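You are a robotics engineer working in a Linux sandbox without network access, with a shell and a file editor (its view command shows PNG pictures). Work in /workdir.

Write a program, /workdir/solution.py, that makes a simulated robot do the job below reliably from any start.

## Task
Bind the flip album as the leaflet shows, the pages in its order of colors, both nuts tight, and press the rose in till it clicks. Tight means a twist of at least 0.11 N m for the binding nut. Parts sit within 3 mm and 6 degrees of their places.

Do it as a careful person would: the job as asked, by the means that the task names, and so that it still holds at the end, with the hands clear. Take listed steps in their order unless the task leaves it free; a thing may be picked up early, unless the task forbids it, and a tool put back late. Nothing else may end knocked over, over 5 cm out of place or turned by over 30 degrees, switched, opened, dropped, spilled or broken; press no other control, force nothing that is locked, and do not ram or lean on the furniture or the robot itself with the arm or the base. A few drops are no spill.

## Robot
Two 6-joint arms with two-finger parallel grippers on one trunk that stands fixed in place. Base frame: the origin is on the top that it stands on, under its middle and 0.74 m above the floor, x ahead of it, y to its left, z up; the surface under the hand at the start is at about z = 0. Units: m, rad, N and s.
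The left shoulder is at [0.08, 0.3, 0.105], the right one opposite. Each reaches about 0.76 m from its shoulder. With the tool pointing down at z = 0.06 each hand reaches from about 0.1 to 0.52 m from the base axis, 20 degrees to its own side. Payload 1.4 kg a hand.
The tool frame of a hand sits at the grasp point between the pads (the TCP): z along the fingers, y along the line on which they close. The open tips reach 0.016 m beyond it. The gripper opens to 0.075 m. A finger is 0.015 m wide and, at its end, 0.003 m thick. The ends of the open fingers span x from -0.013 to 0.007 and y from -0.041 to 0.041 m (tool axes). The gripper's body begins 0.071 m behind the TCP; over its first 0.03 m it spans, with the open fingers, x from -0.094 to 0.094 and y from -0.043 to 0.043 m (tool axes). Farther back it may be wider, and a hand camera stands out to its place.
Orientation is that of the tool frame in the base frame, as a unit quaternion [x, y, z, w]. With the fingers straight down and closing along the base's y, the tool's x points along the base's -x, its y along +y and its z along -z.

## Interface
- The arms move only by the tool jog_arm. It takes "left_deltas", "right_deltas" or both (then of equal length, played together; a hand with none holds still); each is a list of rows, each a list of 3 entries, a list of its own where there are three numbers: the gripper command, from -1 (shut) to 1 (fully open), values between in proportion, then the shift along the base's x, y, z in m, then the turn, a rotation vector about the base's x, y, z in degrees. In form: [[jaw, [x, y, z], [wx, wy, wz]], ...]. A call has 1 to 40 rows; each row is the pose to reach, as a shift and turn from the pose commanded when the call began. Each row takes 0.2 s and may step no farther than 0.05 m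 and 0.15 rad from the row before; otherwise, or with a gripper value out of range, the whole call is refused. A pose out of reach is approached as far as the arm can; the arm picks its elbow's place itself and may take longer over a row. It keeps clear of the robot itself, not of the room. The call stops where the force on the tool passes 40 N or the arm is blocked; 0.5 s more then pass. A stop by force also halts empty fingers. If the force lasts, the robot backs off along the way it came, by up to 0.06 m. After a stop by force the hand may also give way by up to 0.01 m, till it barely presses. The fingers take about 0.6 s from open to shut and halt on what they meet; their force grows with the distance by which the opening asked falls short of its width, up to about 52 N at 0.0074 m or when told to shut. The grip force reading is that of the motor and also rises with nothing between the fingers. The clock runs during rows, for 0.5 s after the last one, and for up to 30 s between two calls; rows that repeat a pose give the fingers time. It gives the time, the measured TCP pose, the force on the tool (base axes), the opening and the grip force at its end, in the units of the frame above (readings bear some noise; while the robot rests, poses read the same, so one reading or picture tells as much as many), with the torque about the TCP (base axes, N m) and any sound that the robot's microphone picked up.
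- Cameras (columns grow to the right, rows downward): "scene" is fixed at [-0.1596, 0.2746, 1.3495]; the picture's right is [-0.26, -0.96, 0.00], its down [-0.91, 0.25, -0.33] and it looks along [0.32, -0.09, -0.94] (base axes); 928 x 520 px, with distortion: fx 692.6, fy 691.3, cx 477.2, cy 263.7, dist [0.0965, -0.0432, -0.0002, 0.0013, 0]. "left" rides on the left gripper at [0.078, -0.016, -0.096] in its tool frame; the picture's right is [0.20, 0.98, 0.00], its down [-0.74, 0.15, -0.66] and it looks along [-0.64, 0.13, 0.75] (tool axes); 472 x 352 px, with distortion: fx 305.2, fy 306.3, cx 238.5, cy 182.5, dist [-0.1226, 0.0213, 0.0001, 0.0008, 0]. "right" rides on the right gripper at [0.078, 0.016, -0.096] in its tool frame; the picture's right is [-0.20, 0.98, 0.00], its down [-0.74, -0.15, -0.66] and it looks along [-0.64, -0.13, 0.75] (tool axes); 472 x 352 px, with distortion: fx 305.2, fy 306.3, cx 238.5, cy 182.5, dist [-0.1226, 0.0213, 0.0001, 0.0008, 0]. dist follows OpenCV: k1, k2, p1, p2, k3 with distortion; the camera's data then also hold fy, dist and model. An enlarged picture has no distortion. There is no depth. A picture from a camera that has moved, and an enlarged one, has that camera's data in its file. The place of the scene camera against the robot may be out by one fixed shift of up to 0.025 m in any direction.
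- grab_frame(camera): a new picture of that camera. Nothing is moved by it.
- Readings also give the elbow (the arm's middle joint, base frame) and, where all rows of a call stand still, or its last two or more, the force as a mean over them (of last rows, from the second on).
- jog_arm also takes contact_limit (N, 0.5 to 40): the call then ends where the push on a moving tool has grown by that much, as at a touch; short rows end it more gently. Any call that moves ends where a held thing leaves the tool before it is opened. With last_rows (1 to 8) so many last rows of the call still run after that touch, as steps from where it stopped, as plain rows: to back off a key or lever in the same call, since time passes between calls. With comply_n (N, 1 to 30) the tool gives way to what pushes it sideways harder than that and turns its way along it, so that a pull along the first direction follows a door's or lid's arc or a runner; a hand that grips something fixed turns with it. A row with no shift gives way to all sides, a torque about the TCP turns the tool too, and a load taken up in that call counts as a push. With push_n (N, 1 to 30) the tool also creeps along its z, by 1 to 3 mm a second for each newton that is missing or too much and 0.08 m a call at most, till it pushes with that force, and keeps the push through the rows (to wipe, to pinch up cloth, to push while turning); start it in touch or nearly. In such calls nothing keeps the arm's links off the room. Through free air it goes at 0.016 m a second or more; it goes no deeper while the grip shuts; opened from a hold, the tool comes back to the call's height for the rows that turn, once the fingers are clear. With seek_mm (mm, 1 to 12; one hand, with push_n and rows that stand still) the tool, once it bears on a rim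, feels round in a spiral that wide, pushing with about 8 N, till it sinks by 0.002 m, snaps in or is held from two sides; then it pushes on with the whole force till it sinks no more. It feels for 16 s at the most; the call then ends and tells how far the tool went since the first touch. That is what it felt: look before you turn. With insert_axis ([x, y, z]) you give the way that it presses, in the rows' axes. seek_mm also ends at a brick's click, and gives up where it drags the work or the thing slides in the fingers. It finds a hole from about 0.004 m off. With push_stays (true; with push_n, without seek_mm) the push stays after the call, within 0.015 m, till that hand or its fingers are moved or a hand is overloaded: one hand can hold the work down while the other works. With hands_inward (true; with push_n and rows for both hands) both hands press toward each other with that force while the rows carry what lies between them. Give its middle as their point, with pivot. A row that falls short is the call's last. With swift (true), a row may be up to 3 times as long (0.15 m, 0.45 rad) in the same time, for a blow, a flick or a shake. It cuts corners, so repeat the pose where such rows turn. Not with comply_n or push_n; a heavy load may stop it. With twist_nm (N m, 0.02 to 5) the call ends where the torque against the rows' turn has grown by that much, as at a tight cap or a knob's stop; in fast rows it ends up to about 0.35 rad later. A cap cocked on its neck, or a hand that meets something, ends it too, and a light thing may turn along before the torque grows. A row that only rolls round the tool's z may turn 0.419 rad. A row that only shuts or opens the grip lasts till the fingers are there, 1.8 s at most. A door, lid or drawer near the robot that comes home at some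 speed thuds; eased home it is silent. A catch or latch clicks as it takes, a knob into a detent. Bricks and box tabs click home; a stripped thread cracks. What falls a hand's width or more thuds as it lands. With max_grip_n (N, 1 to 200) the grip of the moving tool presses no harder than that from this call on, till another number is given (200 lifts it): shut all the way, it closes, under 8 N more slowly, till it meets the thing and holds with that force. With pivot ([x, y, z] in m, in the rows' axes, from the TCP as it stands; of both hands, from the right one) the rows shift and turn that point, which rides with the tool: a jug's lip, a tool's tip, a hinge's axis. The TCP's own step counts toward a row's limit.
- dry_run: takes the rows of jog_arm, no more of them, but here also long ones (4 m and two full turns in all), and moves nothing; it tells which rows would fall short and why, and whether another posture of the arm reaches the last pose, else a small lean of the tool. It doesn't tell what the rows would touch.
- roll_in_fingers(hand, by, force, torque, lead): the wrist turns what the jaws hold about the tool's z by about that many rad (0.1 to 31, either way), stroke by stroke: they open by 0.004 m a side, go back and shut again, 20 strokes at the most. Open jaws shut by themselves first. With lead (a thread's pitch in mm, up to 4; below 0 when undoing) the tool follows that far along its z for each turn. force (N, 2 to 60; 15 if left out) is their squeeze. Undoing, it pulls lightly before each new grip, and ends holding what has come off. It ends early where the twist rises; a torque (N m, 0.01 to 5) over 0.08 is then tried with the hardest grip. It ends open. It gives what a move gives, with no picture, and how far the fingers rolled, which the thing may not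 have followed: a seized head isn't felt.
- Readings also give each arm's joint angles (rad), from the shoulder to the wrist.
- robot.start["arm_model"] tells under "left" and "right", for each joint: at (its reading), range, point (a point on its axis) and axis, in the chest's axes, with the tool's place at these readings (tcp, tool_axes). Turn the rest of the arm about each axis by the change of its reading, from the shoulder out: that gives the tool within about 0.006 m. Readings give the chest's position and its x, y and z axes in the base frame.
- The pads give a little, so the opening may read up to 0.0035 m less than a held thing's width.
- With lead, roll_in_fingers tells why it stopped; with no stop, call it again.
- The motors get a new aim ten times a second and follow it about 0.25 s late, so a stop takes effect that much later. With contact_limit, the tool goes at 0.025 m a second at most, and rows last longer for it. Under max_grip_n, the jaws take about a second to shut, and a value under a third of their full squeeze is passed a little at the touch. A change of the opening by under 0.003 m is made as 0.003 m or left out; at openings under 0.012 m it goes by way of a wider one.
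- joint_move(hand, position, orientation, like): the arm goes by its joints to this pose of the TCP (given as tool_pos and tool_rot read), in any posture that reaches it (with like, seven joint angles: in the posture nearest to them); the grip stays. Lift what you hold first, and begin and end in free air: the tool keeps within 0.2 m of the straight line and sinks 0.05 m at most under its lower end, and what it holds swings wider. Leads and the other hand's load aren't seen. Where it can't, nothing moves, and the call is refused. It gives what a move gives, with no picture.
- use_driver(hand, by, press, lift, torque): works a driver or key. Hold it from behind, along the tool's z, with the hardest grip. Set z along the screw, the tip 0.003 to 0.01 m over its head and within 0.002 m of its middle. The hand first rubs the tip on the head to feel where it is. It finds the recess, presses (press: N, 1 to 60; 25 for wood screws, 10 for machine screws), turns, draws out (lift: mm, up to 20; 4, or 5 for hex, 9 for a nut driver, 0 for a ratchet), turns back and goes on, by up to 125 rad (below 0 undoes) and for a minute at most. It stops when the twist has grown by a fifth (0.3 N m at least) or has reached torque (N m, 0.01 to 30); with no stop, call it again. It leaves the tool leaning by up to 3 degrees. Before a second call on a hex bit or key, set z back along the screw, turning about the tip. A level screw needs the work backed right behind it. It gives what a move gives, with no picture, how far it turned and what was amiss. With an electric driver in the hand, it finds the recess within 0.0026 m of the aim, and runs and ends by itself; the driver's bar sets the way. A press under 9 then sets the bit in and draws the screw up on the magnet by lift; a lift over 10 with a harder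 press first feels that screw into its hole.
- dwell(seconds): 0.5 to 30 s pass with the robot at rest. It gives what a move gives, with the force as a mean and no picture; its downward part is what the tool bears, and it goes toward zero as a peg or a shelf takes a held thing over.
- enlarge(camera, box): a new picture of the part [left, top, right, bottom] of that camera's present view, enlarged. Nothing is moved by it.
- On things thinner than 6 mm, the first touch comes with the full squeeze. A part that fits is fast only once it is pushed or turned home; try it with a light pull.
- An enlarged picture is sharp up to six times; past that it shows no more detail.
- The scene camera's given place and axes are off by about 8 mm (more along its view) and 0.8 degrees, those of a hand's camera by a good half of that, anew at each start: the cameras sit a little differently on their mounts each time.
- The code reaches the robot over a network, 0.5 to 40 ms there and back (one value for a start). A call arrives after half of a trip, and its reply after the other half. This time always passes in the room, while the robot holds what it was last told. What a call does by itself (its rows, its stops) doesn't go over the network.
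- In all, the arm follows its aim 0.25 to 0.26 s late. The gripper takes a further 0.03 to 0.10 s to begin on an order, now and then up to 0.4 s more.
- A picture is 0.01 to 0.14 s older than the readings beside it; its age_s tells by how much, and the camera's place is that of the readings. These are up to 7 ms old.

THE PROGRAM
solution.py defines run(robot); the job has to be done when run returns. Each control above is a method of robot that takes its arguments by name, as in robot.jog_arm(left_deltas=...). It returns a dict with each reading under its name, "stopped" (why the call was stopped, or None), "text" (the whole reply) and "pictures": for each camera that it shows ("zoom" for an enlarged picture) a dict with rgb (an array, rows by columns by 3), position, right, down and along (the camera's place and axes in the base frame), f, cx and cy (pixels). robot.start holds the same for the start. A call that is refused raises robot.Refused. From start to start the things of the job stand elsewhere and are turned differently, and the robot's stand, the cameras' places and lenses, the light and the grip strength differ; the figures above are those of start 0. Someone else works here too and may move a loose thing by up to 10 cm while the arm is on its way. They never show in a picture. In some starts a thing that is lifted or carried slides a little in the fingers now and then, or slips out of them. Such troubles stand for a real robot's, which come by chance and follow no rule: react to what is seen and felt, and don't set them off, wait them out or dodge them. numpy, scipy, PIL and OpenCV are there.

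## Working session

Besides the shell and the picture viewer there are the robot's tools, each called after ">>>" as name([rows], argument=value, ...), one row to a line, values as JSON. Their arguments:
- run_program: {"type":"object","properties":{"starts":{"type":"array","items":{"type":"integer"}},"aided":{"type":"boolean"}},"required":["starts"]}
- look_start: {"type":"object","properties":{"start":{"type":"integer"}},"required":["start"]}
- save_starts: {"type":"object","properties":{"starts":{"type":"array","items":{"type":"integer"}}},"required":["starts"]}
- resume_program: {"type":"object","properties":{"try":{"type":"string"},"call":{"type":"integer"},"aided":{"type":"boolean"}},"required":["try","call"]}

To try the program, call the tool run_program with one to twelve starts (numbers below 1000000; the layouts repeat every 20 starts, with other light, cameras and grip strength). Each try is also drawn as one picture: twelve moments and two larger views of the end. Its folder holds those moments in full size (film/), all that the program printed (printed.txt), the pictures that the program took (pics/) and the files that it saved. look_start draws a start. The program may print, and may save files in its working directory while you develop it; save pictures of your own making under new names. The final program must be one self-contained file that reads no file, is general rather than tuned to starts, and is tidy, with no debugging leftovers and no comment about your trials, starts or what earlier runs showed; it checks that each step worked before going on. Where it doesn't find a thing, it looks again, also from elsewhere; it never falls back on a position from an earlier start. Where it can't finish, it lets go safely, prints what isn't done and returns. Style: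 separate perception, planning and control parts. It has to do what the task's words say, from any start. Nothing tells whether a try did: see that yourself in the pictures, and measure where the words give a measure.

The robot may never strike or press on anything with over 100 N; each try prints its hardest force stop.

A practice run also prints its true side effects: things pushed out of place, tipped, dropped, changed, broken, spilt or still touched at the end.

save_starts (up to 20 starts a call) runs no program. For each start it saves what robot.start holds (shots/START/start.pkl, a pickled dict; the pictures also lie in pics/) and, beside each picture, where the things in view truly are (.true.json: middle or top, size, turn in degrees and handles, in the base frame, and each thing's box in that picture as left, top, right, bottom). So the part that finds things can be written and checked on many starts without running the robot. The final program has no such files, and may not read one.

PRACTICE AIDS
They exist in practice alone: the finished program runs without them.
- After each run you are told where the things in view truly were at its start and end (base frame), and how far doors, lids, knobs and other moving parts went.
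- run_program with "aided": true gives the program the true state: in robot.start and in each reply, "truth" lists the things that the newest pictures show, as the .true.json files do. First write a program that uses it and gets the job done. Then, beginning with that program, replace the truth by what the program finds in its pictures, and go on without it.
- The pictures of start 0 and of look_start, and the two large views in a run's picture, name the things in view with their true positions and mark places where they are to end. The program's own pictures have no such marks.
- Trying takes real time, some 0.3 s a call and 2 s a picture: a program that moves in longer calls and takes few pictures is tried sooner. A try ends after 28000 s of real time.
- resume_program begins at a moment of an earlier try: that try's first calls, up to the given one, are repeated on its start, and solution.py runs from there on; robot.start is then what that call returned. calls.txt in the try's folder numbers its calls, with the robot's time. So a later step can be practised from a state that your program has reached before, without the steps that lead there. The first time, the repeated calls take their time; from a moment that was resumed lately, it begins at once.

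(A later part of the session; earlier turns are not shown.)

View /workdir/v/a.png

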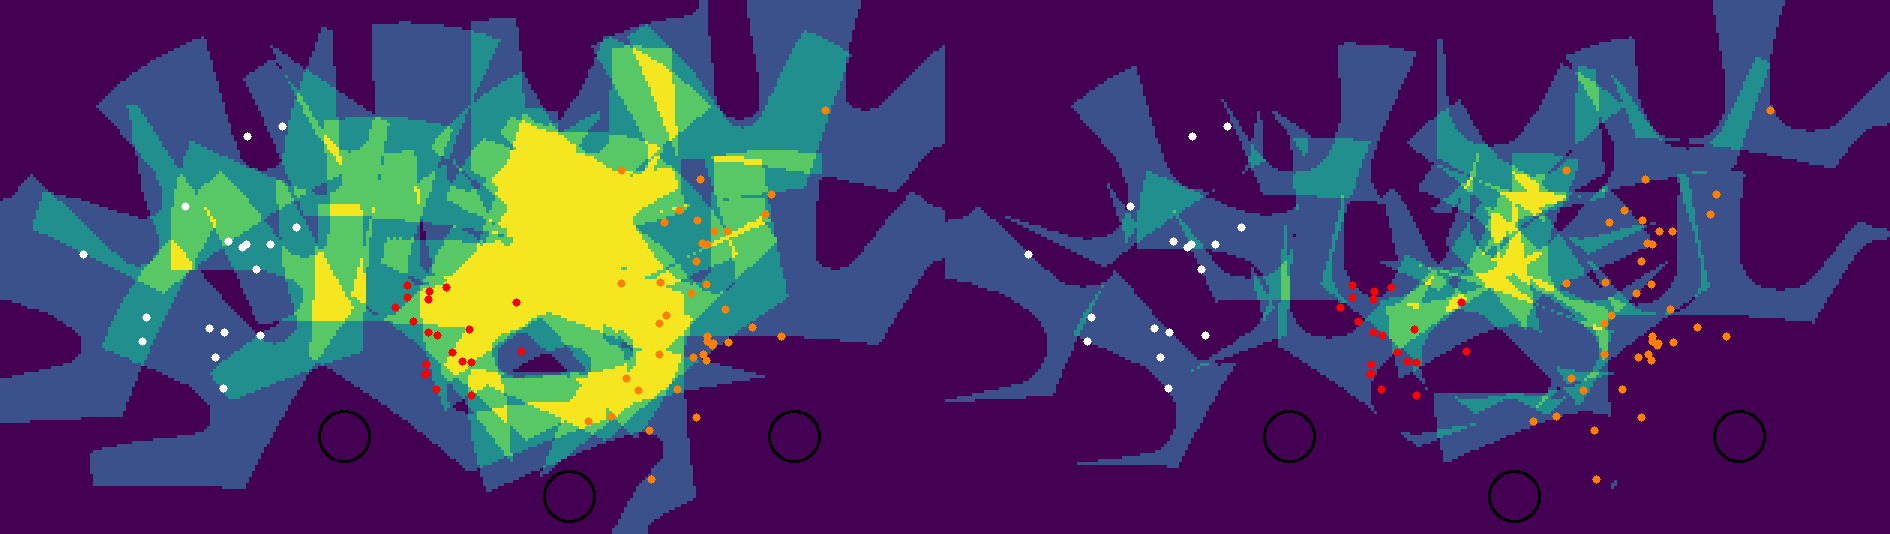

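View /workdir/v/b.png

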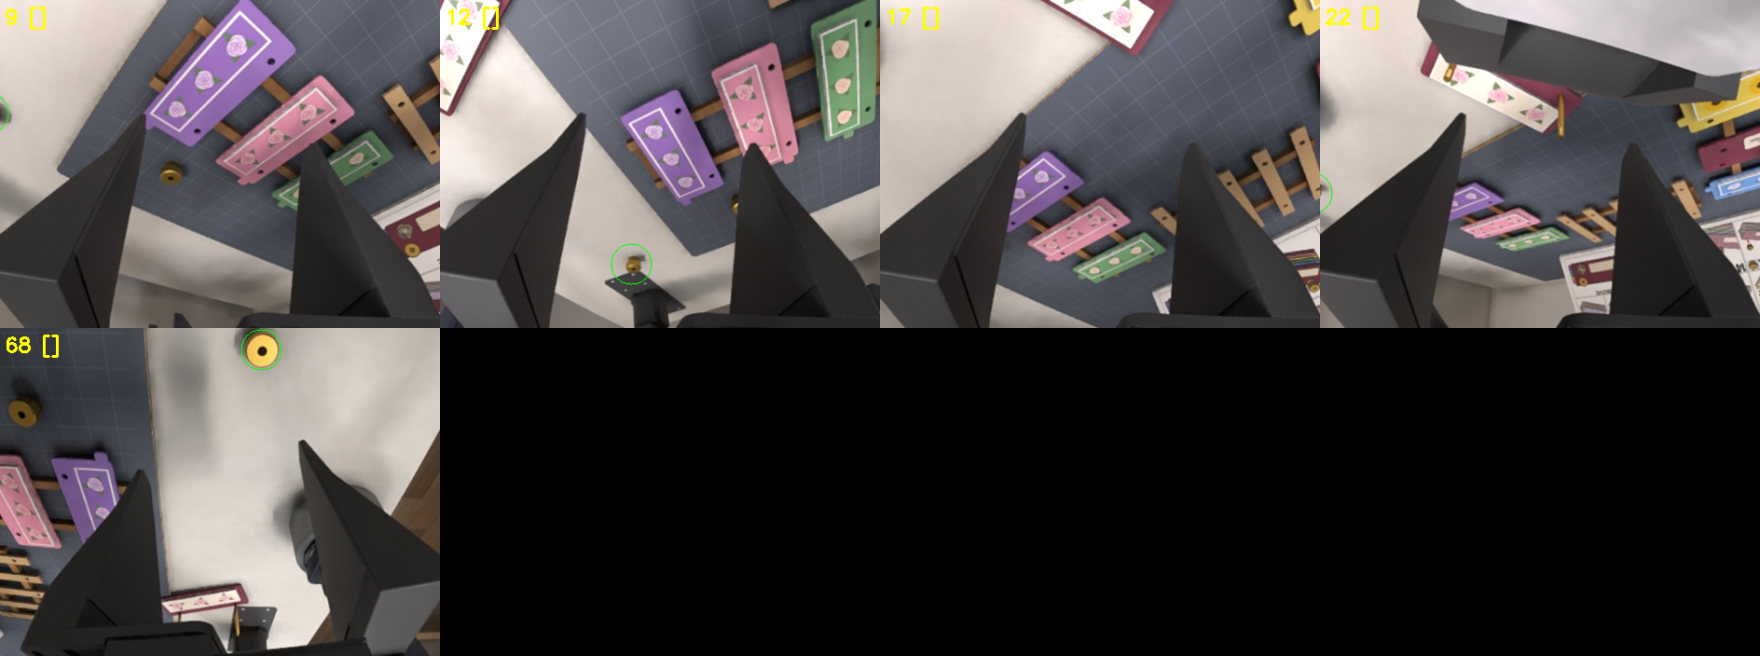

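```bash
cd /workdir; ls; wc -l src/*; cat src/h_look.py
```

```text
__pycache__
bak
dev
old
pics
runs
shots
solution.py
src
start0
v
   128 src/a_geometry.py
   159 src/b_parts.py
   156 src/b_robot.py
   235 src/c_view.py
   144 src/d_boards.py
   147 src/d_turned.py
    63 src/e_calibration.py
   215 src/e_world.py
   291 src/f_plan.py
   185 src/g_control.py
   191 src/h_look.py
   250 src/i_handle.py
   141 src/j_place.py
    89 src/k_stack.py
    63 src/l_fit.py
   191 src/m_nuts.py
    47 src/y_job.py
     9 src/z_main.py
  2704 total
# ------------------------------------------------------------------------------------------------ looking

# Where each arm looks first, and where it looks for what is still missing: radius, bearing and roll in degrees.
SURVEY = {"left": [(0.40, -15, 0), (0.50, -42, 0), (0.40, -58, 0), (0.34, -55, -70), (0.25, -48, 0), (0.17, -45, 0),
                   (0.25, -10, 0), (0.30, 5, 70), (0.40, 25, 0), (0.18, 50, 0), (0.38, 55, 0)],
          "right": [(0.44, -2, 0), (0.42, 18, 0), (0.45, 42, 0), (0.36, 58, 50), (0.36, 48, -60), (0.24, 45, 0),
                    (0.20, 100, 0), (0.22, 5, 0)]}
OUTSKIRTS = {"left": [(0.11, 40, 0), (0.11, -30, 0), (0.20, -95, 0), (0.28, 30, -60), (0.22, 95, 0), (0.38, 85, 0),
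                      (0.52, 55, 0), (0.52, 30, 0), (0.52, 5, 0)],
             "right": [(0.11, 0, 0), (0.11, 65, 0), (0.28, 75, 0), (0.33, 25, 60), (0.33, -8, 0), (0.54, 0, 0), (0.54, 18, 0)]}
CLOSE_UP = 75 * MM


def best_apart(scored, gap):
    """The points of these pairs of score and point, the best first, without those within a gap of a better one."""
    points = []
    for _, point in sorted(scored, key=lambda entry: -entry[0]):
        if all(length((point - other)[:2]) > gap for other in points):
            points.append(point)
    return points


class Unfinished(Exception):
    """A step failed for good."""


class Lookout:
    """Finds things with the hands' cameras and keeps the world model and the calibration up to date."""

    def __init__(self, arms, world):
        self.arms, self.world = arms, world
        self.calibration = Calibration(arms)

    def park(self, arm):
        if not arm.parked:
            arm.jaw = FULL_OPENING
            arm.parked = arm.travel(arm.chain.rest, hand_points(FULL_OPENING), self.world.obstacles())

    def make_room_for(self, arm):
        for other in self.arms:
            if other is not arm:
                self.park(other)

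    def may_stand_at(self, arm, joints):
        """Whether a hand stays clear of the other arm's parking place and of the body. Near that, the robot is asked."""
        hand, shoulder = arm.chain.hand(joints), arm.chain.points[0]
        by_pole = np.linalg.norm(np.linspace(shoulder[:2], hand[:2, 3], 20), axis=1).min() < 60 * MM
        if by_pole or (apply(hand, hand_points(FULL_OPENING))[:, 1] * np.sign(shoulder[1])).min() < -0.195:
            return False
        if arm.chain.radius(hand[:3, 3]) > 0.21 and length(hand[:2, 3]) > 0.19:
            return True
        self.make_room_for(arm)
        way_in = joint_line(arm.chain, arm.goal, arm.chain.nearest(raised(hand, 45 * MM), joints, lever=0.02)[0])
        answers = (arm.try_out(way_in + end) for end in ([joints], []))
        return not any("no clear posture" in text or ("would meet" in text and "last pose" in text) for text in answers)

    def look_at(self, arm, target, distance=0.27, roll=0.0):
        """A picture of a point, or None where the arm cannot see it."""
        obstacles = self.world.obstacles()
        for joints in itertools.islice(viewpoints(arm.chain, arm.mount, target, distance, roll, obstacles), 25):
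            self.make_room_for(arm)
            arm.jaw = FULL_OPENING
            if self.may_stand_at(arm, joints) and arm.travel(joints, hand_points(FULL_OPENING), obstacles):
                return arm.look()
        return None

    def look_with_either(self, target, roll=0.0):
        for arm in sorted(self.arms, key=lambda arm: arm.chain.radius(target) + 0.15 * arm.parked):
            view = self.look_at(arm, target, 0.25 + max(target[2] - 0.03, 0), roll)
            if view is not None:
                return arm, view
        return None, None

    def sweep(self, arm, targets):
        for radius, bearing, roll in targets[arm.side]:
            view = self.look_at(arm, arm.chain.around(radius, bearing * DEG, 0.01), roll=roll * DEG)
            if view is not None:
                yield view

    def views_for(self, hints):
        """Takes pictures of likely places, then of the first one's surroundings, then of the whole table."""
        targets = [(hint, 0) for hint in hints]
        if hints:
            targets += [(hints[0], 60), (hints[0], -60)] + [(hints[0] + np.r_[0.09 * out, 0], 0) for out in ring(6)]
        for target, roll in targets:
            arm, view = self.look_with_either(target, roll * DEG)
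            if view is not None:
                yield arm, view
        for targets in (OUTSKIRTS, SURVEY):
            for arm in sorted(self.arms, key=lambda arm: arm.chain.radius(hints[0]) if hints else 0):
                for view in self.sweep(arm, targets):
                    yield arm, view

    def sight(self, arm, thing, view):
        """Updates a thing's place from a picture; tells whether that shows it about where it was."""
        if isinstance(thing, Round):
            return self.sight_closely(arm, thing, view, thing.position, [thing.place])
        fit = thing.fit_near(view, thing.place)
        say("sight", thing.name, fit.share, fit.count, pose_vector(inverse(thing.place) @ fit.world), fit.world[2, 3] * 1e3, tilt_of(fit.world) / DEG)
        if not thing.is_clear(fit):
            return False
        thing.place = fit.world
        for level in (MAT_TOP, REST_TOP):
            if abs(thing.position[2] - level) < 2 * MM and tilt_of(thing.place) < 1.3 * DEG:
                mark = self.calibration.add(arm, fit, level)
                self.calibration.solve((4,))
                thing.place = mark.place
        return True

    def sight_closely(self, arm, thing, view, point, known=()):
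        if not view.shows(view.project(point)):
            return False
        fit = fit_turned(arm.look_closely(view, point, CLOSE_UP), thing.model, point, known)
        say("close", thing.name, fit.share, fit.count, fit.agreement, fit.world[:3, 3], tilt_of(fit.world) / DEG, lowest(fit.world, thing.model.points) * 1e3)
        if not (thing.is_clear(fit) and self.world.may_be(thing, view, fit.world[:3, 3])):
            return False
        thing.place = thing.resting(fit, (0, MAT_TOP, REST_TOP + 4 * MM))
        return True

    def candidates(self, thing, views):
        """Likely places of a round part in these pictures, the likeliest first."""
        return best_apart([(score, point) for view in views for score, point in turned_candidates(view, thing.model)
                           if score > 1.0 and self.world.may_be(thing, view, point)], 20 * MM)

    def glimpses(self, thing, views):
        """Places, apart from known things, where these pictures show some of a board; the likeliest first."""
        known = self.world.obstacles()
        scored = [(score, guess[:3, 3]) for view in views for score, guess in board_guesses(Plan(view, 12 * MM), thing.model, 3, 0.12)
                  if known.clearance(guess[None, :3, 3]) > 10 * MM]
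        say("glimpses", thing.name, *[x for e in sorted(scored, key=lambda e: -e[0])[:8] for x in e])
        return best_apart(scored, 45 * MM)

    def spot(self, arm, thing, view):
        """Looks for a thing anywhere in a picture."""
        if isinstance(thing, Round):
            return any(self.sight_closely(arm, thing, view, point) for point in self.candidates(thing, [view])[:2])
        for fits in thing.find(view):
            places = [fit.world for fit in fits if not self.world.is_taken(thing, view, fit.world[:3, 3])]
            if places:
                thing.place = min(places, key=lambda place: length(place[:3, 3] - thing.position))
                say("spotted", thing.name, thing.position, turn_vector(thing.place[:3, :3]) / DEG)
                return True
        return False

    def locate(self, thing, hints=None):
        hints = [np.array([*thing.position[:2], 0.015])] if hints is None else hints
        if not any(self.spot(arm, thing, view) for arm, view in self.views_for(hints)):
            raise Unfinished(f"cannot find the {thing.name}")
        thing.lost = False

    def calibrate(self):
        """Looks over the table with both arms and calibrates them by the boards; gives the pictures and the boards."""
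        views = {}
        for arm in self.arms:
            views[arm] = list(self.sweep(arm, SURVEY))
            arm.mount, arm.gains = inverse(locate_mount(views[arm], arm.given_mount).seen), white_balance(views[arm])
            for view in views[arm]:
                arm.update(view)
                for fit in find_boards(view, PAGE_ORDER + ("front",), slack=3):
                    if fit.extent > 0.55:
                        self.calibration.add(arm, fit, REST_TOP, reach=0.1)
        self.calibration.solve((300, 100, 30, 10, 5))
        self.calibration.clear()
        fits = [(arm, fit) for arm in views for view in views[arm] for fit in find_boards(view, BOARDS)]
        for arm, fit in fits:
            if fit.model.name != "back":
                self.calibration.add(arm, fit, REST_TOP, reach=15 * MM)
        self.calibration.solve((10, 4, 4))
        return [view for arm in views for view in views[arm]], [fit for _, fit in fits]

    def survey(self):
        """Finds all parts of the album."""
        (views, fits), missing = self.calibrate(), []
        for thing in [Flat(BOARDS[name], np.eye(4)) for name in LAYERS] + [Album(np.eye(4))]:
            own = [fit for fit in fits if fit.model is thing.model and not self.world.is_taken(thing, fit.view, fit.world[:3, 3])]
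            if own:
                thing.place = min(own, key=lambda fit: fit.spread).world
                self.world.add(thing)
            else:
                missing.append(thing)
        for thing in missing:
            self.locate(thing, self.glimpses(thing, views)[:3] + [twin.position for twin in self.world.named(thing.name)])
            self.world.add(thing)
        self.world.add_kit()
        for arm in self.arms:
            arm.chain.wall = self.world.wall
        for thing in (Round(part, np.eye(4)) for part in (NUT, NUT, ROSE)):
            self.locate(thing, self.candidates(thing, views)[:3])
            self.world.add(thing)
```

```bash
cd /workdir; cat src/d_boards.py src/d_turned.py
```

```text
def finger_edges(view, seen, opening):
    """Points on the outline of both fingers, with their pixels and outward normals."""
    spans = ((0.1, 0.9, 14), (0.1, 0.88, 9), (0.45, 0.55, 2), (0.25, 0.8, 4), (0.1, 0.75, 16))
    segment = np.concatenate([np.full(span[2], index) for index, span in enumerate(spans)])
    along = np.concatenate([np.linspace(*span) for span in spans])[:, None]
    steps = np.diff(FINGER_OUTLINE, axis=0)[segment]
    points, ahead = (np.vstack([on_finger(FINGER_OUTLINE[segment] + steps * (along + extra), side, opening)
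                                for side in (-1, 1)]) for extra in (0, 0.01))
    pixels = view.pixels(apply(seen, points))
    tangents = unit(view.pixels(apply(seen, ahead)) - pixels)
    return points, pixels, np.c_[tangents[:, 1], -tangents[:, 0]] * np.repeat([1, -1], len(segment))[:, None]


def white_balance(views):
    """Gains that take a camera's colour cast out, by the grey of the fingers."""
    fingers = cv2.erode(views[0].hidden, np.ones((21, 21), np.uint8)) > 0
    fingers[int(0.85 * len(fingers)):] = False
    gains = FINGER_TINT / np.mean([view.rgb[fingers].mean(0) for view in views], 0)
    return (gains / gains.mean()).astype(np.float32)


def locate_mount(views, given):
    """The camera's true pose on the hand, from the dark fingers before the blend of many backgrounds."""
    blend = copy.copy(views[0])
    blend.image = np.mean([view.image for view in views], 0)
    blend.hidden = np.zeros_like(blend.hidden)
    grey = np.log(blend.image.mean(2) + 10)
    points, pixels, normals = finger_edges(blend, inverse(given), blend.opening)
    shifts = np.mgrid[-14:14.1, -14:14.1, -14:14.1:2].reshape(3, -1).T * MM
    moved = blend.pixels(apply(inverse(given), points + shifts[:, None]))
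    contrast = blend.sample(moved + 2 * normals, grey) - blend.sample(moved - 2 * normals, grey)

    def match(seen, reach):
        points, pixels, normals = finger_edges(blend, seen, blend.opening)
        profiles = edge_profiles(blend, pixels, normals, reach)
        darkness = profiles.mean(2).min(1, keepdims=True) + 10
        offsets, strength = strongest_edges(profiles, (darkness / (profiles.mean(2) + 10)) ** 2, reach)
        shown = blend.shows(pixels) & (pixels[:, 1] < 0.8 * blend.height)
        return Matches(points, pixels + normals * offsets[:, None], normals, 1.0 * (shown & (strength > 2.5)), shown)

    seen = inverse(given) @ pose(None, shifts[np.minimum(contrast, 0.5).sum(1).argmax()])
    return fit_edges(blend, match, seen, (4, 3, 2), information=pose_information(*np.repeat([0.01, 0.4 * DEG], 3)))


class Plan:
    """A picture laid flat on a level plane."""

    STEP = 2 * MM
    RANGE = 0.42

    def __init__(self, view, z):
        self.view, self.z = view, z
        cells = np.arange(-self.RANGE, self.RANGE, 5 * self.STEP)
        points = self.points(view.camera[0, 3] + cells, view.camera[1, 3] + cells)
        shown = points[self.shown(points)]
        low, high = (shown.min(0) - 0.04, shown.max(0) + 0.04) if len(shown) else (np.zeros(3), np.full(3, 0.1))
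        self.grid = self.points(np.arange(low[0], high[0], self.STEP), np.arange(low[1], high[1], self.STEP))
        self.known = self.shown(self.grid)
        self.colours = view.sample(view.project(self.grid))

    def points(self, xs, ys):
        x, y = np.meshgrid(xs, ys)
        return np.stack([x, y, np.full_like(x, self.z)], -1)

    def shown(self, points):
        local = apply(inverse(self.view.camera), points)
        distance = np.linalg.norm(local, axis=-1)
        return (local[..., 2] > 0.62 * distance) & (distance < self.RANGE) & self.view.shows(self.view.pixels(local))


@functools.lru_cache(maxsize=None)
def board_stencil(half_width, degrees, lined):
    """Weights on a plan's cells: positive on a board's rim, less so within, negative around it and on a light lining."""
    x, y = np.meshgrid(*[np.arange(-39, 40) * Plan.STEP] * 2)
    cosine, sine = np.cos(degrees * DEG), np.sin(degrees * DEG)
    along, across = x * cosine + y * sine, y * cosine - x * sine
    inside = np.minimum(HALF_LENGTH - np.abs(along), half_width - np.abs(across))
    weights = np.clip(inside / (2 * MM), -1, 1) * (inside > -7 * MM)
    if lined:
        on_lining = np.minimum(56 * MM - np.abs(along), 16 * MM - np.abs(across + 8 * MM))
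        weights = np.where(on_lining > -1 * MM, -0.3 * (on_lining > 3 * MM), weights)
    else:
        weights[inside > 9 * MM] = 0.15
    return (weights / np.abs(weights).sum()).astype(np.float32)


def board_guesses(plan, board, count, least=0.33):
    """Likely poses of a board by its colour and outline, each with a score."""
    score = ((2 * colour_score(plan.colours, board.colour) - 1) * plan.known).astype(np.float32)
    if (score > 0).sum() < 80:
        return []
    angles = range(0, 360 if board.lined else 180, 5)
    fits = np.array([cv2.filter2D(score, -1, board_stencil(board.half_width, angle, board.lined), borderType=cv2.BORDER_CONSTANT)
                     for angle in angles])
    best, guesses = fits.max(0), []
    while len(guesses) < count and best.max() > least:
        cell = np.unravel_index(best.argmax(), best.shape)
        guess = flat_pose(*plan.grid[cell][:2], plan.z - board.thickness, angles[fits[(slice(None), *cell)].argmax()] * DEG)
        guesses.append((best[cell], guess))
        local = np.abs(apply(inverse(guess), plan.grid))
        best[(local[..., 0] < HALF_LENGTH) & (local[..., 1] < 2 * board.half_width + 6 * MM)] = 0
    return guesses


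def looks_right(view, board, seen):
    """Whether the colours within the outline are those of the board."""
    for points, wanted in ((board.coloured, True), (board.light, False)):
        pixels = view.pixels(apply(seen, points))
        pixels = pixels[view.shows(pixels)]
        if len(pixels) > 2 and np.mean((colour_score(view.sample(pixels[:, None]), board.colour) > 0.2) == wanted) < 0.65:
            return False
    return True


def lying_prior(slack):
    """How far a board on the table is taken to be from a guess; slack is for an arm not yet calibrated."""
    return pose_information(0.02, 0.02, 8 * MM * slack, 2.5 * DEG * slack, 2.5 * DEG * slack, 0.3)


def find_boards(view, names, slack=1.0, height=0.012, share=0.84, rounds=1):
    """Fits of those of the named boards that a picture shows clearly. A board that leans takes more rounds."""
    plan, guesses, found = Plan(view, height + 3 * MM), {}, []
    for board in (BOARDS[name] for name in names):
        kind = board.colour, board.lined
        if kind not in guesses:
            guesses[kind] = board_guesses(plan, board, 6 if board.name == "spacer" else 3)
        for _, guess in guesses[kind]:
            for yaw in (0,) if board.name == "spacer" else (0, np.pi):
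                seen = inverse(view.camera) @ guess @ flat_pose(0, 0, 0, yaw)
                for _ in range(rounds):
                    fit = fit_board(view, board, seen, (9, 6, 4, 2.5, 2), information=lying_prior(slack))
                    seen = fit.seen
                    if not 0.45 < fit.share < 0.95:
                        break
                if (fit.share > share and fit.extent > 0.4 and fit.spread < 1.0 * MM
                        and looks_right(view, board, fit.seen) and abs(fit.world[2, 3] - height) < 0.02 * slack):
                    found.append(fit)
    kept = []
    for fit in sorted(found, key=lambda fit: -fit.share):
        if all(length(fit.world[:3, 3] - other.world[:3, 3]) > 15 * MM for other in kept):
            kept.append(fit)
    return kept


def turned_outline(profile, eye):
    """Points on the outline that a convex turned piece has from an eye, each with the outline's direction."""
    steps = np.diff(profile, axis=0)
    normals, out = unit(steps[:, ::-1] * (1, -1)), ring(32 if profile[:, 0].max() > 4 * MM else 16)
    level = normals[:, 0] * profile[:-1, 0] - normals[:, 1] * (eye[2] - profile[:-1, 1])
    facing = np.outer(normals[:, 0], out @ eye[:2]) > level[:, None]
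    corner, spoke = np.nonzero(facing[:-1] != facing[1:])
    rims = profile[corner + 1]
    rows = [np.c_[rims[:, :1] * out[spoke], rims[:, 1], -out[spoke, 1], out[spoke, 0], np.zeros(len(spoke))]]
    for start, step, across, limit in zip(profile, steps, normals[:, 0] * length(eye[:2]), level):
        if abs(limit) < abs(across):
            for angle in np.arctan2(eye[1], eye[0]) + np.arccos(limit / across) * np.array([-1, 1]):
                spread = np.array([[np.cos(angle), np.sin(angle), 0], EZ])
                count = int(length(step) * length(unit(eye)[:2]) / (1.6 * MM))
                along = (np.arange(count)[:, None] + 0.5) / max(count, 1)
                rows.append(np.c_[(start + step * along) @ spread, np.tile(unit(step @ spread), (count, 1))])
    rows = np.vstack(rows)
    return rows[:, :3], rows[:, 3:]


def silhouettes(view, pieces, seen):
    """The pieces with their hulls in the picture, the farthest first."""
    eye = inverse(seen)[2, 3]
    order = sorted(pieces, key=lambda piece: -max(piece.profile[0, 1] - eye, eye - piece.profile[-1, 1]))
    return [(piece, cv2.convexHull(view.pixels(apply(seen, turned_points(piece.profile))).astype(np.float32))) for piece in order]


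def giving_way(profiles, colour):
    """High where a colour gives way to something else just ahead."""
    score = colour_score(profiles, colour)
    return (0.15 + 0.85 * score) * (1 - 0.7 * np.roll(score, -7, axis=1))


def match_outline(view, pieces, seen, reach, place=None, hidden=None):
    """Looks for the outline of a turned part that stands at place within a model which the camera sees at seen."""
    place = np.eye(4) if place is None else place
    where = seen @ place
    layers, matches = silhouettes(view, pieces, where), []
    scale = view.focal[0] / length(where[:3, 3])
    for index, (piece, own) in enumerate(layers):
        points, directions = turned_outline(piece.profile, inverse(where)[:3, 3])
        pixels, ahead = view.pixels(apply(where, np.stack([points, points + directions * 1e-4])))
        normals = unit(ahead - pixels)[:, ::-1] * (-1, 1)
        normals *= np.sign(((pixels - own.mean(0)) * normals).sum(1))[:, None]
        covers = [hull for rank, (other, hull) in enumerate(layers) if rank > index or (rank < index and other.colour == piece.colour)]
        free = [all(cv2.pointPolygonTest(hull, tuple(pixel), True) < -0.7 for hull in covers) for pixel in pixels]
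        expected = view.shows(pixels, hidden=hidden) & np.array(free, bool)
        tolerance = max(1.0, scale * max(piece.roughness, 0.25 * MM))
        offsets, strength = np.zeros((2, len(points)))
        if expected.any():
            span = np.ceil(min(reach * tolerance, max(reach, 4 * MM * scale)))
            profiles = edge_profiles(view, pixels, normals, span)
            offsets, strength = strongest_edges(profiles, giving_way(profiles, piece.colour), span)
        matches.append(Matches(apply(place, points), pixels + normals * offsets[:, None], normals / tolerance,
                               1.0 * (expected & (strength > 2.5)), expected, np.full(len(points), pieces.index(piece))))
    return Matches.joined(matches, 0)


class Window:
    """The surroundings of a point in a picture, at a fixed scale, scored by the colours of a turned part."""

    CELL = 0.6 * MM
    SIZE = 121

    def __init__(self, view, part, point):
        self.view, self.part = view, part
        self.middle = view.pixels(point)
        self.step = self.CELL * view.focal[0] / point[2]
        cells = (np.mgrid[:self.SIZE, :self.SIZE].T - self.SIZE // 2) * self.step + self.middle
        colours = view.sample(cells, cv2.GaussianBlur(view.image, (0, 0), max(0.4 * self.step, 0.3)))
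        self.known = view.shows(cells).astype(np.float32)
        self.scores = {colour: (colour_score(colours, colour) * self.known).astype(np.float32) for colour in part.main_colours}

    def regions(self, seen):
        """For each colour, the cells that the part fills with it and a band round them."""
        labels = np.zeros((self.SIZE, self.SIZE), np.uint8)
        colours = list(self.scores)
        for piece, hull in silhouettes(self.view, self.part.pieces, seen):
            corners = (((hull - self.middle) / self.step + self.SIZE // 2) * 8).round().astype(np.int32)
            cv2.fillConvexPoly(labels, corners, colours.index(piece.colour) + 1 if piece.colour in colours else 0, shift=3)
        for index, colour in enumerate(colours):
            inside = (labels == index + 1).astype(np.uint8)
            around = (labels > 0).astype(np.uint8) if colour == "leaf" else inside
            band = cv2.dilate(around, cv2.getStructuringElement(cv2.MORPH_ELLIPSE, (11, 11))) - inside
            yield self.part.main_colours[colour], self.scores[colour], inside.astype(np.float32), band.astype(np.float32)

    def agreement(self, seen):
        """1 where the picture has just the part's colours at a pose, 0 or less where it has no trace of it."""
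        gain = total = 1e-6
        for weight, score, inside, band in self.regions(seen):
            gain += weight * (score * (2 * inside - band) - inside * self.known).sum()
            total += weight * inside.sum()
        return float(gain / total)

    def best_shift(self, seen):
        """The pose moved across the line of sight to where its colours agree best, and by how much they do."""
        gain, core = 0, (slice(30, -30),) * 2
        for weight, score, inside, band in self.regions(seen):
            gain = gain + weight * (cv2.matchTemplate(score, (2 * inside - band)[core], cv2.TM_CCORR) - inside.sum())
        cell = np.array(np.unravel_index(gain.argmax(), gain.shape))[::-1] - 30
        ray = self.view.rays(self.middle + cell * self.step)[0]
        return float(gain.max()), pose(seen[:3, :3], ray * length(seen[:3, 3]))


TURNED_PRIOR = pose_information(0.01, 0.01, 0.01, 15 * DEG, 15 * DEG, 1 * DEG)


def fit_turned(view, part, point, known=()):
    """The best fit of a part near a point of the world, in whatever way it lies, with how its colours agree.

    Known poses are tried besides the likeliest ones.
    """
    to_camera = inverse(view.camera)
    window = Window(view, part, apply(to_camera, point))
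    guesses = sorted((window.best_shift(to_camera @ pose(rotation, point)) for rotation in part.attitudes), key=lambda guess: -guess[0])
    fits = [fit_edges(view, lambda at, reach: match_outline(view, part.pieces, at, reach), seen, (6, 4, 3, 2),
                      information=TURNED_PRIOR, model=part)
            for _, seen in guesses[:7] + [window.best_shift(to_camera @ place) for place in known]]
    for fit in fits:
        fit.agreement = window.agreement(fit.seen)
    return max(fits, key=lambda fit: fit.agreement + fit.share - 2 * part.unrest(fit.world))


def blobs(view, part, count=4):
    """Points at which a picture shows a spot of a part's size and colours, each with how much it stands out."""
    plan = Plan(view, 15 * MM)
    logs = np.log(plan.colours + 8)
    shade = logs.mean(2, keepdims=True)
    features = np.dstack([4 * (logs - shade), 0.7 * shade])
    coloured = np.max([colour_score(plan.colours, colour) for colour in part.main_colours if colour != "hole"], 0)
    inner, fine = cv2.GaussianBlur(features, (0, 0), 2.0), cv2.GaussianBlur(features, (0, 0), 1.0)
    offsets = (ring(12) * 20 * MM / Plan.STEP).round().astype(int)
    contrasts = np.array([np.minimum(np.linalg.norm(inner - np.roll(fine, offset, (0, 1)), axis=2), 0.8)
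                          * np.roll(plan.known, offset, (0, 1)) for offset in offsets])
    score = np.sort(contrasts, 0)[1:5].mean(0) * cv2.GaussianBlur(coloured * plan.known, (0, 0), 2.5) ** 2
    score = cv2.GaussianBlur(score, (0, 0), 1.0)
    peaks = np.argwhere((score >= cv2.dilate(score, np.ones((15, 15)))) & (score > 0.1))
    return sorted(((float(score[tuple(cell)]), plan.grid[tuple(cell)]) for cell in peaks), key=lambda blob: -blob[0])[:count]


def turned_candidates(view, part):
    """Places at which a wide picture may show a turned part, each with a score that is near 2 for a clear one."""
    fits = [(contrast, fit_turned(view, part, point)) for contrast, point in blobs(view, part) if contrast > 0.4]
    return [(contrast + fit.agreement + fit.share / 2 - 20 * max(abs(fit.world[2, 3] - 0.025) - 0.025, 0),
             view.on_plane(view.project(fit.world[:3, 3]), np.clip(fit.world[2, 3], 0.012, 0.06))[0]) for contrast, fit in fits]
```

```bash
cd /workdir; cat src/e_world.py src/y_job.py src/z_main.py; cat dev/t73.py dev/m3.py dev/build.sh dev/final.py
```

```text
# ------------------------------------------------------------------------------------------- world model

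class Thing:
    """A loose part and where it was last seen or put. It is lost when that place is no more than a hint."""

    def __init__(self, model, place):
        self.model, self.place, self.lost = model, place, False

    @property
    def name(self):
        return self.model.name

    @property
    def position(self):
        return self.place[:3, 3]

    @property
    def bottom(self):
        return lowest(self.place, self.model.points)

    def boxes(self):
        return [(self.place, *self.model.bounds)]

    def match(self, view, seen, reach, hidden=None):
        raise NotImplementedError

    def fit(self, view, seen, reaches, hidden=None, **prior):
        return fit_edges(view, lambda at, reach: self.match(view, at, reach, hidden), seen, reaches, model=self.model, **prior)


class Flat(Thing):
    """A cover, page or spacer."""

    def match(self, view, seen, reach, hidden=None):
        return match_board(view, self.model, seen, reach, hidden=hidden)

    def is_clear(self, fit):
        return fit.share > 0.72 and fit.count > 60 and fit.spread < 1.0 * MM and looks_right(fit.view, self.model, fit.seen)

    def fit_near(self, view, place):
        """The best fit within about a centimetre of a place."""
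        fits = []
        for offset in np.vstack([np.zeros(2), ring(6) * 6 * MM, ring(8) * 12 * MM]):
            guess = inverse(view.camera) @ place @ pose(None, (*offset, 0))
            fits.append(self.fit(view, guess, (8, 5, 3, 2), information=lying_prior(1)))
            if fits[-1].share > 0.9 and self.is_clear(fits[-1]):
                break
        return max(fits, key=lambda fit: fit.share + self.is_clear(fit))

    def find(self, view):
        """Fits of parts of this kind anywhere in a picture, the level ones first. Only its holes tell a spacer from a rail."""
        for search in ((3, 0.012), (3, 0.04), (6, 0.02, 0.8, 3), (6, 0.06, 0.8, 3)):
            yield [fit for fit in find_boards(view, [self.name], *search)
                   if self.name != "spacer" or np.bincount(fit.matches.groups, fit.good)[-2:].max() > 8]


class Round(Thing):
    """A nut or the rose."""

    def match(self, view, seen, reach, hidden=None):
        return match_outline(view, self.model.pieces, seen, reach, hidden=hidden)

    def is_clear(self, fit):
        as_expected = length((fit.world[:3, 3] - self.position)[:2]) < 4 * MM and fit.share + fit.agreement > 1.05
        return ((as_expected or (fit.share + fit.agreement > 1.15 and min(fit.share, fit.agreement) > 0.42)) and fit.count > 24
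                and -8 * MM < lowest(fit.world, self.model.points) < 0.07)

    def resting(self, fit, levels):
        """The fit's pose, moved along the line of sight onto the level that it is seen to rest on."""
        place = fit.world
        if tilt_of(place) < 7 * DEG:
            place = pose(None, place[:3, 3])
        drop = min((lowest(place, self.model.points) - level for level in levels), key=abs)
        sight = place[:3, 3] - fit.view.camera[:3, 3]
        return shifted(place, -sight * drop / sight[2]) if abs(drop) < 3.2 * MM else place


class Album(Flat):
    """The back cover with the layers that are on its posts and what is fixed on top."""

    def __init__(self, place, layers=None, fittings=None):
        super().__init__(BOARDS["back"], place)
        self.layers, self.fittings = layers or [(self.model, np.eye(4))], fittings or []

    @property
    def top(self):
        return sum(board.thickness for board, _ in self.layers)

    @property
    def height(self):
        return max([POST_TOP] + [place[2, 3] + part.top for part, place in self.fittings])

    @staticmethod
    def seat(board, z):
        return flat_pose(0, HOLE_Y - board.hole_y, z, 0)

    def with_layer(self, board):
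        return Album(self.place, self.layers + [(board, self.seat(board, self.top))])

    def with_fitting(self, part, place):
        return Album(self.place, self.layers, self.fittings + [(part, place)])

    def boxes(self):
        low, high = self.model.bounds
        panel = self.layers[-1][0].height - self.layers[-1][0].thickness
        posts = [(self.place, (x - 5 * MM, HOLE_Y - 3 * MM, 0), (x + 5 * MM, HOLE_Y + 3 * MM, POST_TOP)) for x in (-HOLE_X, HOLE_X)]
        fittings = [(self.place @ place, *(part.bounds * (0.9, 0.9, 1))) for part, place in self.fittings]
        return [(self.place, low, (high[0], high[1], self.top + panel))] + posts + fittings

    def match(self, view, seen, reach, hidden=None):
        """By the tips of the posts and by the uppermost page or cover."""
        hidden = (view.hidden if hidden is None else hidden).copy()
        for part, place in self.fittings:
            view.hide(apply(seen @ place, part.points), 3, hidden)
        matches = [match_outline(view, [POST_THREAD], seen, reach, pose(None, hole), hidden) for hole in self.model.holes()]
        board, place = self.layers[-1]
        if board.name == "spacer":
            view.hide(apply(seen @ place, board.corners(1 * MM)), 2, hidden)
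            board, place = self.layers[-2]
        return Matches.joined(matches + [match_board(view, board, seen, reach, place, hidden)])

    @staticmethod
    def share_of_posts(fit, play=0.9):
        """The part of the posts' outline that a fit finds within a play in pixels, of all that should show."""
        on_posts = fit.matches.expected & (fit.matches.groups < 2 * Matches.GROUP_STEP)
        found = (fit.matches.weights > 0) & (np.abs(fit.errors) < play)
        return (found[on_posts].sum() + 0.5) / (on_posts.sum() + 1)

    def is_clear(self, fit):
        return (fit.share > 0.72 and fit.count > 90 and fit.spread < 1.0 * MM and self.share_of_posts(fit, 2.0) > 0.4
                and (len(self.layers) == 1 or tilt_of(fit.world) < 8 * DEG))

    def find(self, view):
        guesses = [fit.seen @ flat_pose(0, 0, 0, yaw) @ inverse(place) for board, place in self.layers[-2:]
                   for fit in find_boards(view, [board.name], 2, MAT_TOP + place[2, 3], 0.6)
                   for yaw in ((0, np.pi) if board.name == "spacer" else (0,))]
        fits = [self.fit(view, guess, (5, 3, 2), information=lying_prior(1)) for guess in guesses]
        yield [fit for fit in fits if self.is_clear(fit) and (self.fittings or self.share_of_posts(fit, 2.0) > 0.6)]


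def fixed_boxes():
    """The robot's own pole and arm bases."""
    spans = [((-0.05, -0.045, 0), (0.045, 0.045, 0.6))]
    for y in (-0.3, 0.3):
        spans += [((0.03, y - 0.03, 0), (0.09, y + 0.03, 0.12)), ((0.02, y - 0.1, 0), (0.1, y + 0.1, 0.008))]
    return [(np.eye(4), low, high) for low, high in spans]


def rest_boxes(board, place):
    """The two rails on which a board lies."""
    reach = board.half_width + 15 * MM
    return [(place, (x - 5 * MM, -reach, -9 * MM), (x + 5 * MM, reach, -0.5 * MM)) for x in (-30 * MM, 30 * MM)]


class World:
    MAT_SIZE = np.array([0.57, 0.78])

    def __init__(self):
        self.things, self.furniture, self.mat, self.wall = [], fixed_boxes(), np.eye(4), NEAREST_WALL

    @property
    def fixed(self):
        return self.furniture + [(np.eye(4), (-1, -1, 0), (1, self.wall, 1))]

    def add(self, thing):
        """Takes up a thing, and the rails under it if it is a board that lies at their height."""
        self.things.append(thing)
        if isinstance(thing, Flat) and abs(thing.position[2] - REST_TOP) < 4 * MM:
            self.furniture += rest_boxes(thing.model, levelled(thing.place, REST_TOP))

    def add_kit(self):
        """The mat, the leaning leaflet, the rose's holder and the wall have their places round the spacers."""
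        spacer = sorted(self.named("spacer"), key=lambda thing: thing.position[1])[2].place
        self.mat = levelled(spacer, 0) @ flat_pose(0, 0, 0, 0 if spacer[0, 0] > 0 else np.pi) @ pose(None, EX * 40 * MM)
        self.furniture += [(self.mat @ pose(turn(EY * 25 * DEG), EX * 47 * MM), (0, -0.23, 0), (0.05, 0.23, 0.3)),
                           (self.mat, (0.09, -0.23, -0.1), (0.5, 0.23, 0.15)),
                           (self.mat, (-0.2, 0.29, MAT_TOP), (-0.15, 0.34, 20 * MM))]
        self.wall = min(self.mat[1, 3] - 0.62, NEAREST_WALL)

    def depth_on_mat(self, point):
        """How far a point lies within the mat's edge."""
        return float((self.MAT_SIZE / 2 - np.abs(apply(inverse(self.mat), point)[:2])).min())

    def is_open(self, point):
        """Whether a point lies outside all tall fixtures."""
        return Obstacles([box for box in self.fixed if box[2][2] > 0.1]).clearance(point[None]) > 5 * MM

    def named(self, name):
        return [thing for thing in self.things if thing.name == name]

    def obstacles(self, *left_out):
        return Obstacles(self.fixed + [box for thing in self.things if thing not in left_out for box in thing.boxes()])

    def neighbours(self, thing, reach):
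        """The loose things within a reach of a thing's middle part, the nearest first."""
        middle = apply(thing.place, thing.model.points[np.abs(thing.model.points[:, 0]) < 35 * MM])
        gaps = {other: Obstacles(other.boxes()).clearance(middle) for other in self.things if other is not thing}
        return sorted((other for other in gaps if gaps[other] < reach), key=gaps.get)

    def may_be(self, thing, view, point):
        """Whether what a picture shows at a point can be a round part. The yellow page's flowers look much like nuts."""
        lookalikes = self.named("yellow") if thing.model is NUT else []
        return (self.is_open(point) and not self.is_taken(thing, view, point)
                and not any(view.covers(apply(page.place, page.model.points), point[None])[0] for page in lookalikes))

    def is_taken(self, thing, view, point):
        """Whether another part of the same kind is known to be at a point, or to show in its place."""
        twins, sight = [other.position for other in self.named(thing.name) if other is not thing], unit(point - view.camera[:3, 3])
        if any(length(np.cross(twin - point, sight)) < 7 * MM for twin in twins):
            return True
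        for album in self.named("back"):
            twins += [apply(album.place, place[:3, 3]) for model, place in album.layers[1:] + album.fittings if model is thing.model]
        return any(length((point - twin) * (1, 1, 0.3)) < 14 * MM for twin in twins)


class Job:
    """The steps in their order, and what is left of them."""

    def __init__(self, robot):
        self.arms = [Arm(robot, "left"), Arm(robot, "right")]
        self.lookout = Lookout(self.arms, World())
        self.work = None
        self.steps = ([("find the parts", self.prepare, ())]
                      + [(f"stack the {name}" + " page" * (name in PAGE_ORDER) + " cover" * (name == "front"), self.stack, (name,))
                         for name in LAYERS]
                      + [("tighten a nut", self.fasten, (hole,)) for hole in BOARDS["back"].holes()]
                      + [("press the rose in", self.decorate, ())])

    def prepare(self):
        self.lookout.survey()
        self.work = Workplace(self.lookout)
        checkpoint("surveyed")
        self.work.clear_the_way()

    def stack(self, name):
        Stacking(self.work).stack(name)

    def fasten(self, hole):
        Screwing(self.work, hole).fasten()

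    def decorate(self):
        Decorating(self.work).decorate()

    def do(self):
        while self.steps:
            title, step, arguments = self.steps[0]
            checkpoint(title)
            step(*arguments)
            self.steps.pop(0)

    def withdraw(self):
        """Sets down whatever a hand still holds, and takes both hands away."""
        for arm in self.arms:
            if arm.held is not None:
                arm.touch_down()
            if not arm.parked:
                arm.stop_pressing()
                arm.set_jaw(arm.opening + 12 * MM)
                arm.slide(raised(arm.hand, max(0.11 - arm.hand[2, 3], 0)), lever=0.03)
                self.lookout.park(arm)


def run(robot):
    job = Job(robot)
    try:
        job.do()
        print("The album is bound, both nuts are tight and the rose has clicked in.")
    except Exception as trouble:
        print(f"Stopped: {trouble}. Not done: " + ", ".join(title for title, _, _ in job.steps) + ".")
    finally:
        job.withdraw()
exec(open('/workdir/dev/load.py').read())
run=sys.argv[1];L=all_views(run);job=load_state(max(glob.glob(run+'/state_*.pkl'),key=lambda p:int(p.split('_')[-1][:-4])))
arms={a.side:a for a in job.arms}
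def V(r,f):
    a=arms[r['side']];v=view_of(r,f,dict(errors=a.chain.errors,mount=a.mount));v.image=v.rgb*a.gains;return v
views=[V(r,f) for r,f in L if r['call']<=73]
if __name__=='__main__':
    xs,ys=np.arange(-.05,.66,.004),np.arange(-.5,.76,.004);X,Y=np.meshgrid(xs,ys,indexing='ij');P=np.dstack([X,Y,X*0+.015])
    cov=np.zeros(X.shape);covb=np.zeros(X.shape)
    for v in views:
        pl=Plan(v,.015);s=pl.shown(P).astype(np.uint8)
        cov+=cv2.erode(s,cv2.getStructuringElement(cv2.MORPH_ELLIPSE,(11,11)));covb+=cv2.erode(s,cv2.getStructuringElement(cv2.MORPH_ELLIPSE,(25,25)))
    ims=[]
    for c in (cov,covb):
        im=cv2.applyColorMap((np.clip(c,0,4)*63).astype(np.uint8),cv2.COLORMAP_VIRIDIS);im=cv2.resize(im,None,fx=3,fy=3,interpolation=cv2.INTER_NEAREST)
        px=lambda x,y:(int((y+.5)/.004*3),int((x+.05)/.004*3))
        for k in range(20):
            for t in truth_of(k):
                col={'binding nut':(0,128,255),'paper rose':(255,255,255),'back cover':(0,0,255)}.get(t['name'])
                if col: cv2.circle(im,px(*t['centre'][:2]),4,col,-1)
        for y in(-.3,0,.3): cv2.circle(im,px(.08 if y else 0,y),25,(0,0,0),2)
        ims.append(im[::-1,::-1].copy())
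    cv2.imwrite('v/a.png',np.hstack(ims))
    pt=np.array(eval(sys.argv[2]));ims=[]
    for v in views:
        p=v.project(pt)
        if -40<p[0]<510 and -40<p[1]<390 and apply(inverse(v.camera),pt)[2]>0:
            im=v.rgb[...,::-1].copy();cv2.circle(im,tuple(p.astype(int)),22,(0,255,0),1);cv2.putText(im,'%d %s'%(v.rec['call'],[(round(s,2)) for s,q in turned_candidates(v,NUT) if length(q-pt)<.03]),(5,25),0,.7,(0,255,255),2);ims.append(im)
            print(v.rec['call'],length(v.camera[:3,3]-pt),[(round(s,2),q) for s,q in blobs(v,NUT)])
    mont(ims,'v/b.png',4,440)
def body(job):
    try:
        job.lookout.survey();checkpoint('surveyed');print('SURVEYED')
        for t in job.lookout.world.things: say('thing',t.name,t.position,tilt_of(t.place)/DEG)
    finally: job.withdraw()
def run(robot):
    guarded(robot,body)
#!/bin/bash
cd /workdir; if [ -z "$1" ]; then cat src/[a-z]_*.py > solution.py; else cat src/[a-y]_*.py dev/hooks.py $1 > solution.py; fi; python3 -m py_compile solution.py && wc -l solution.py
import ast,glob
src=''.join(open(f).read() for f in sorted(glob.glob('/workdir/src/[a-z]_*.py')))
lines=src.split('\n');drop=set()
for n in ast.walk(ast.parse(src)):
    if isinstance(n,ast.Expr) and isinstance(n.value,ast.Call) and isinstance(n.value.func,ast.Name) and n.value.func.id in('say','checkpoint'):
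        drop|=set(range(n.lineno-1,n.end_lineno))
    if isinstance(n,ast.FunctionDef) and n.name=='offs': drop|=set(range(n.lineno-1,n.end_lineno+1))
out='\n'.join(l for i,l in enumerate(lines) if i not in drop).rstrip()+'\n'
open('/workdir/solution.py','w').write(out);compile(out,'solution.py','exec');print(len(out.split('\n')),'lines; longest',max(map(len,out.split('\n'))))
```

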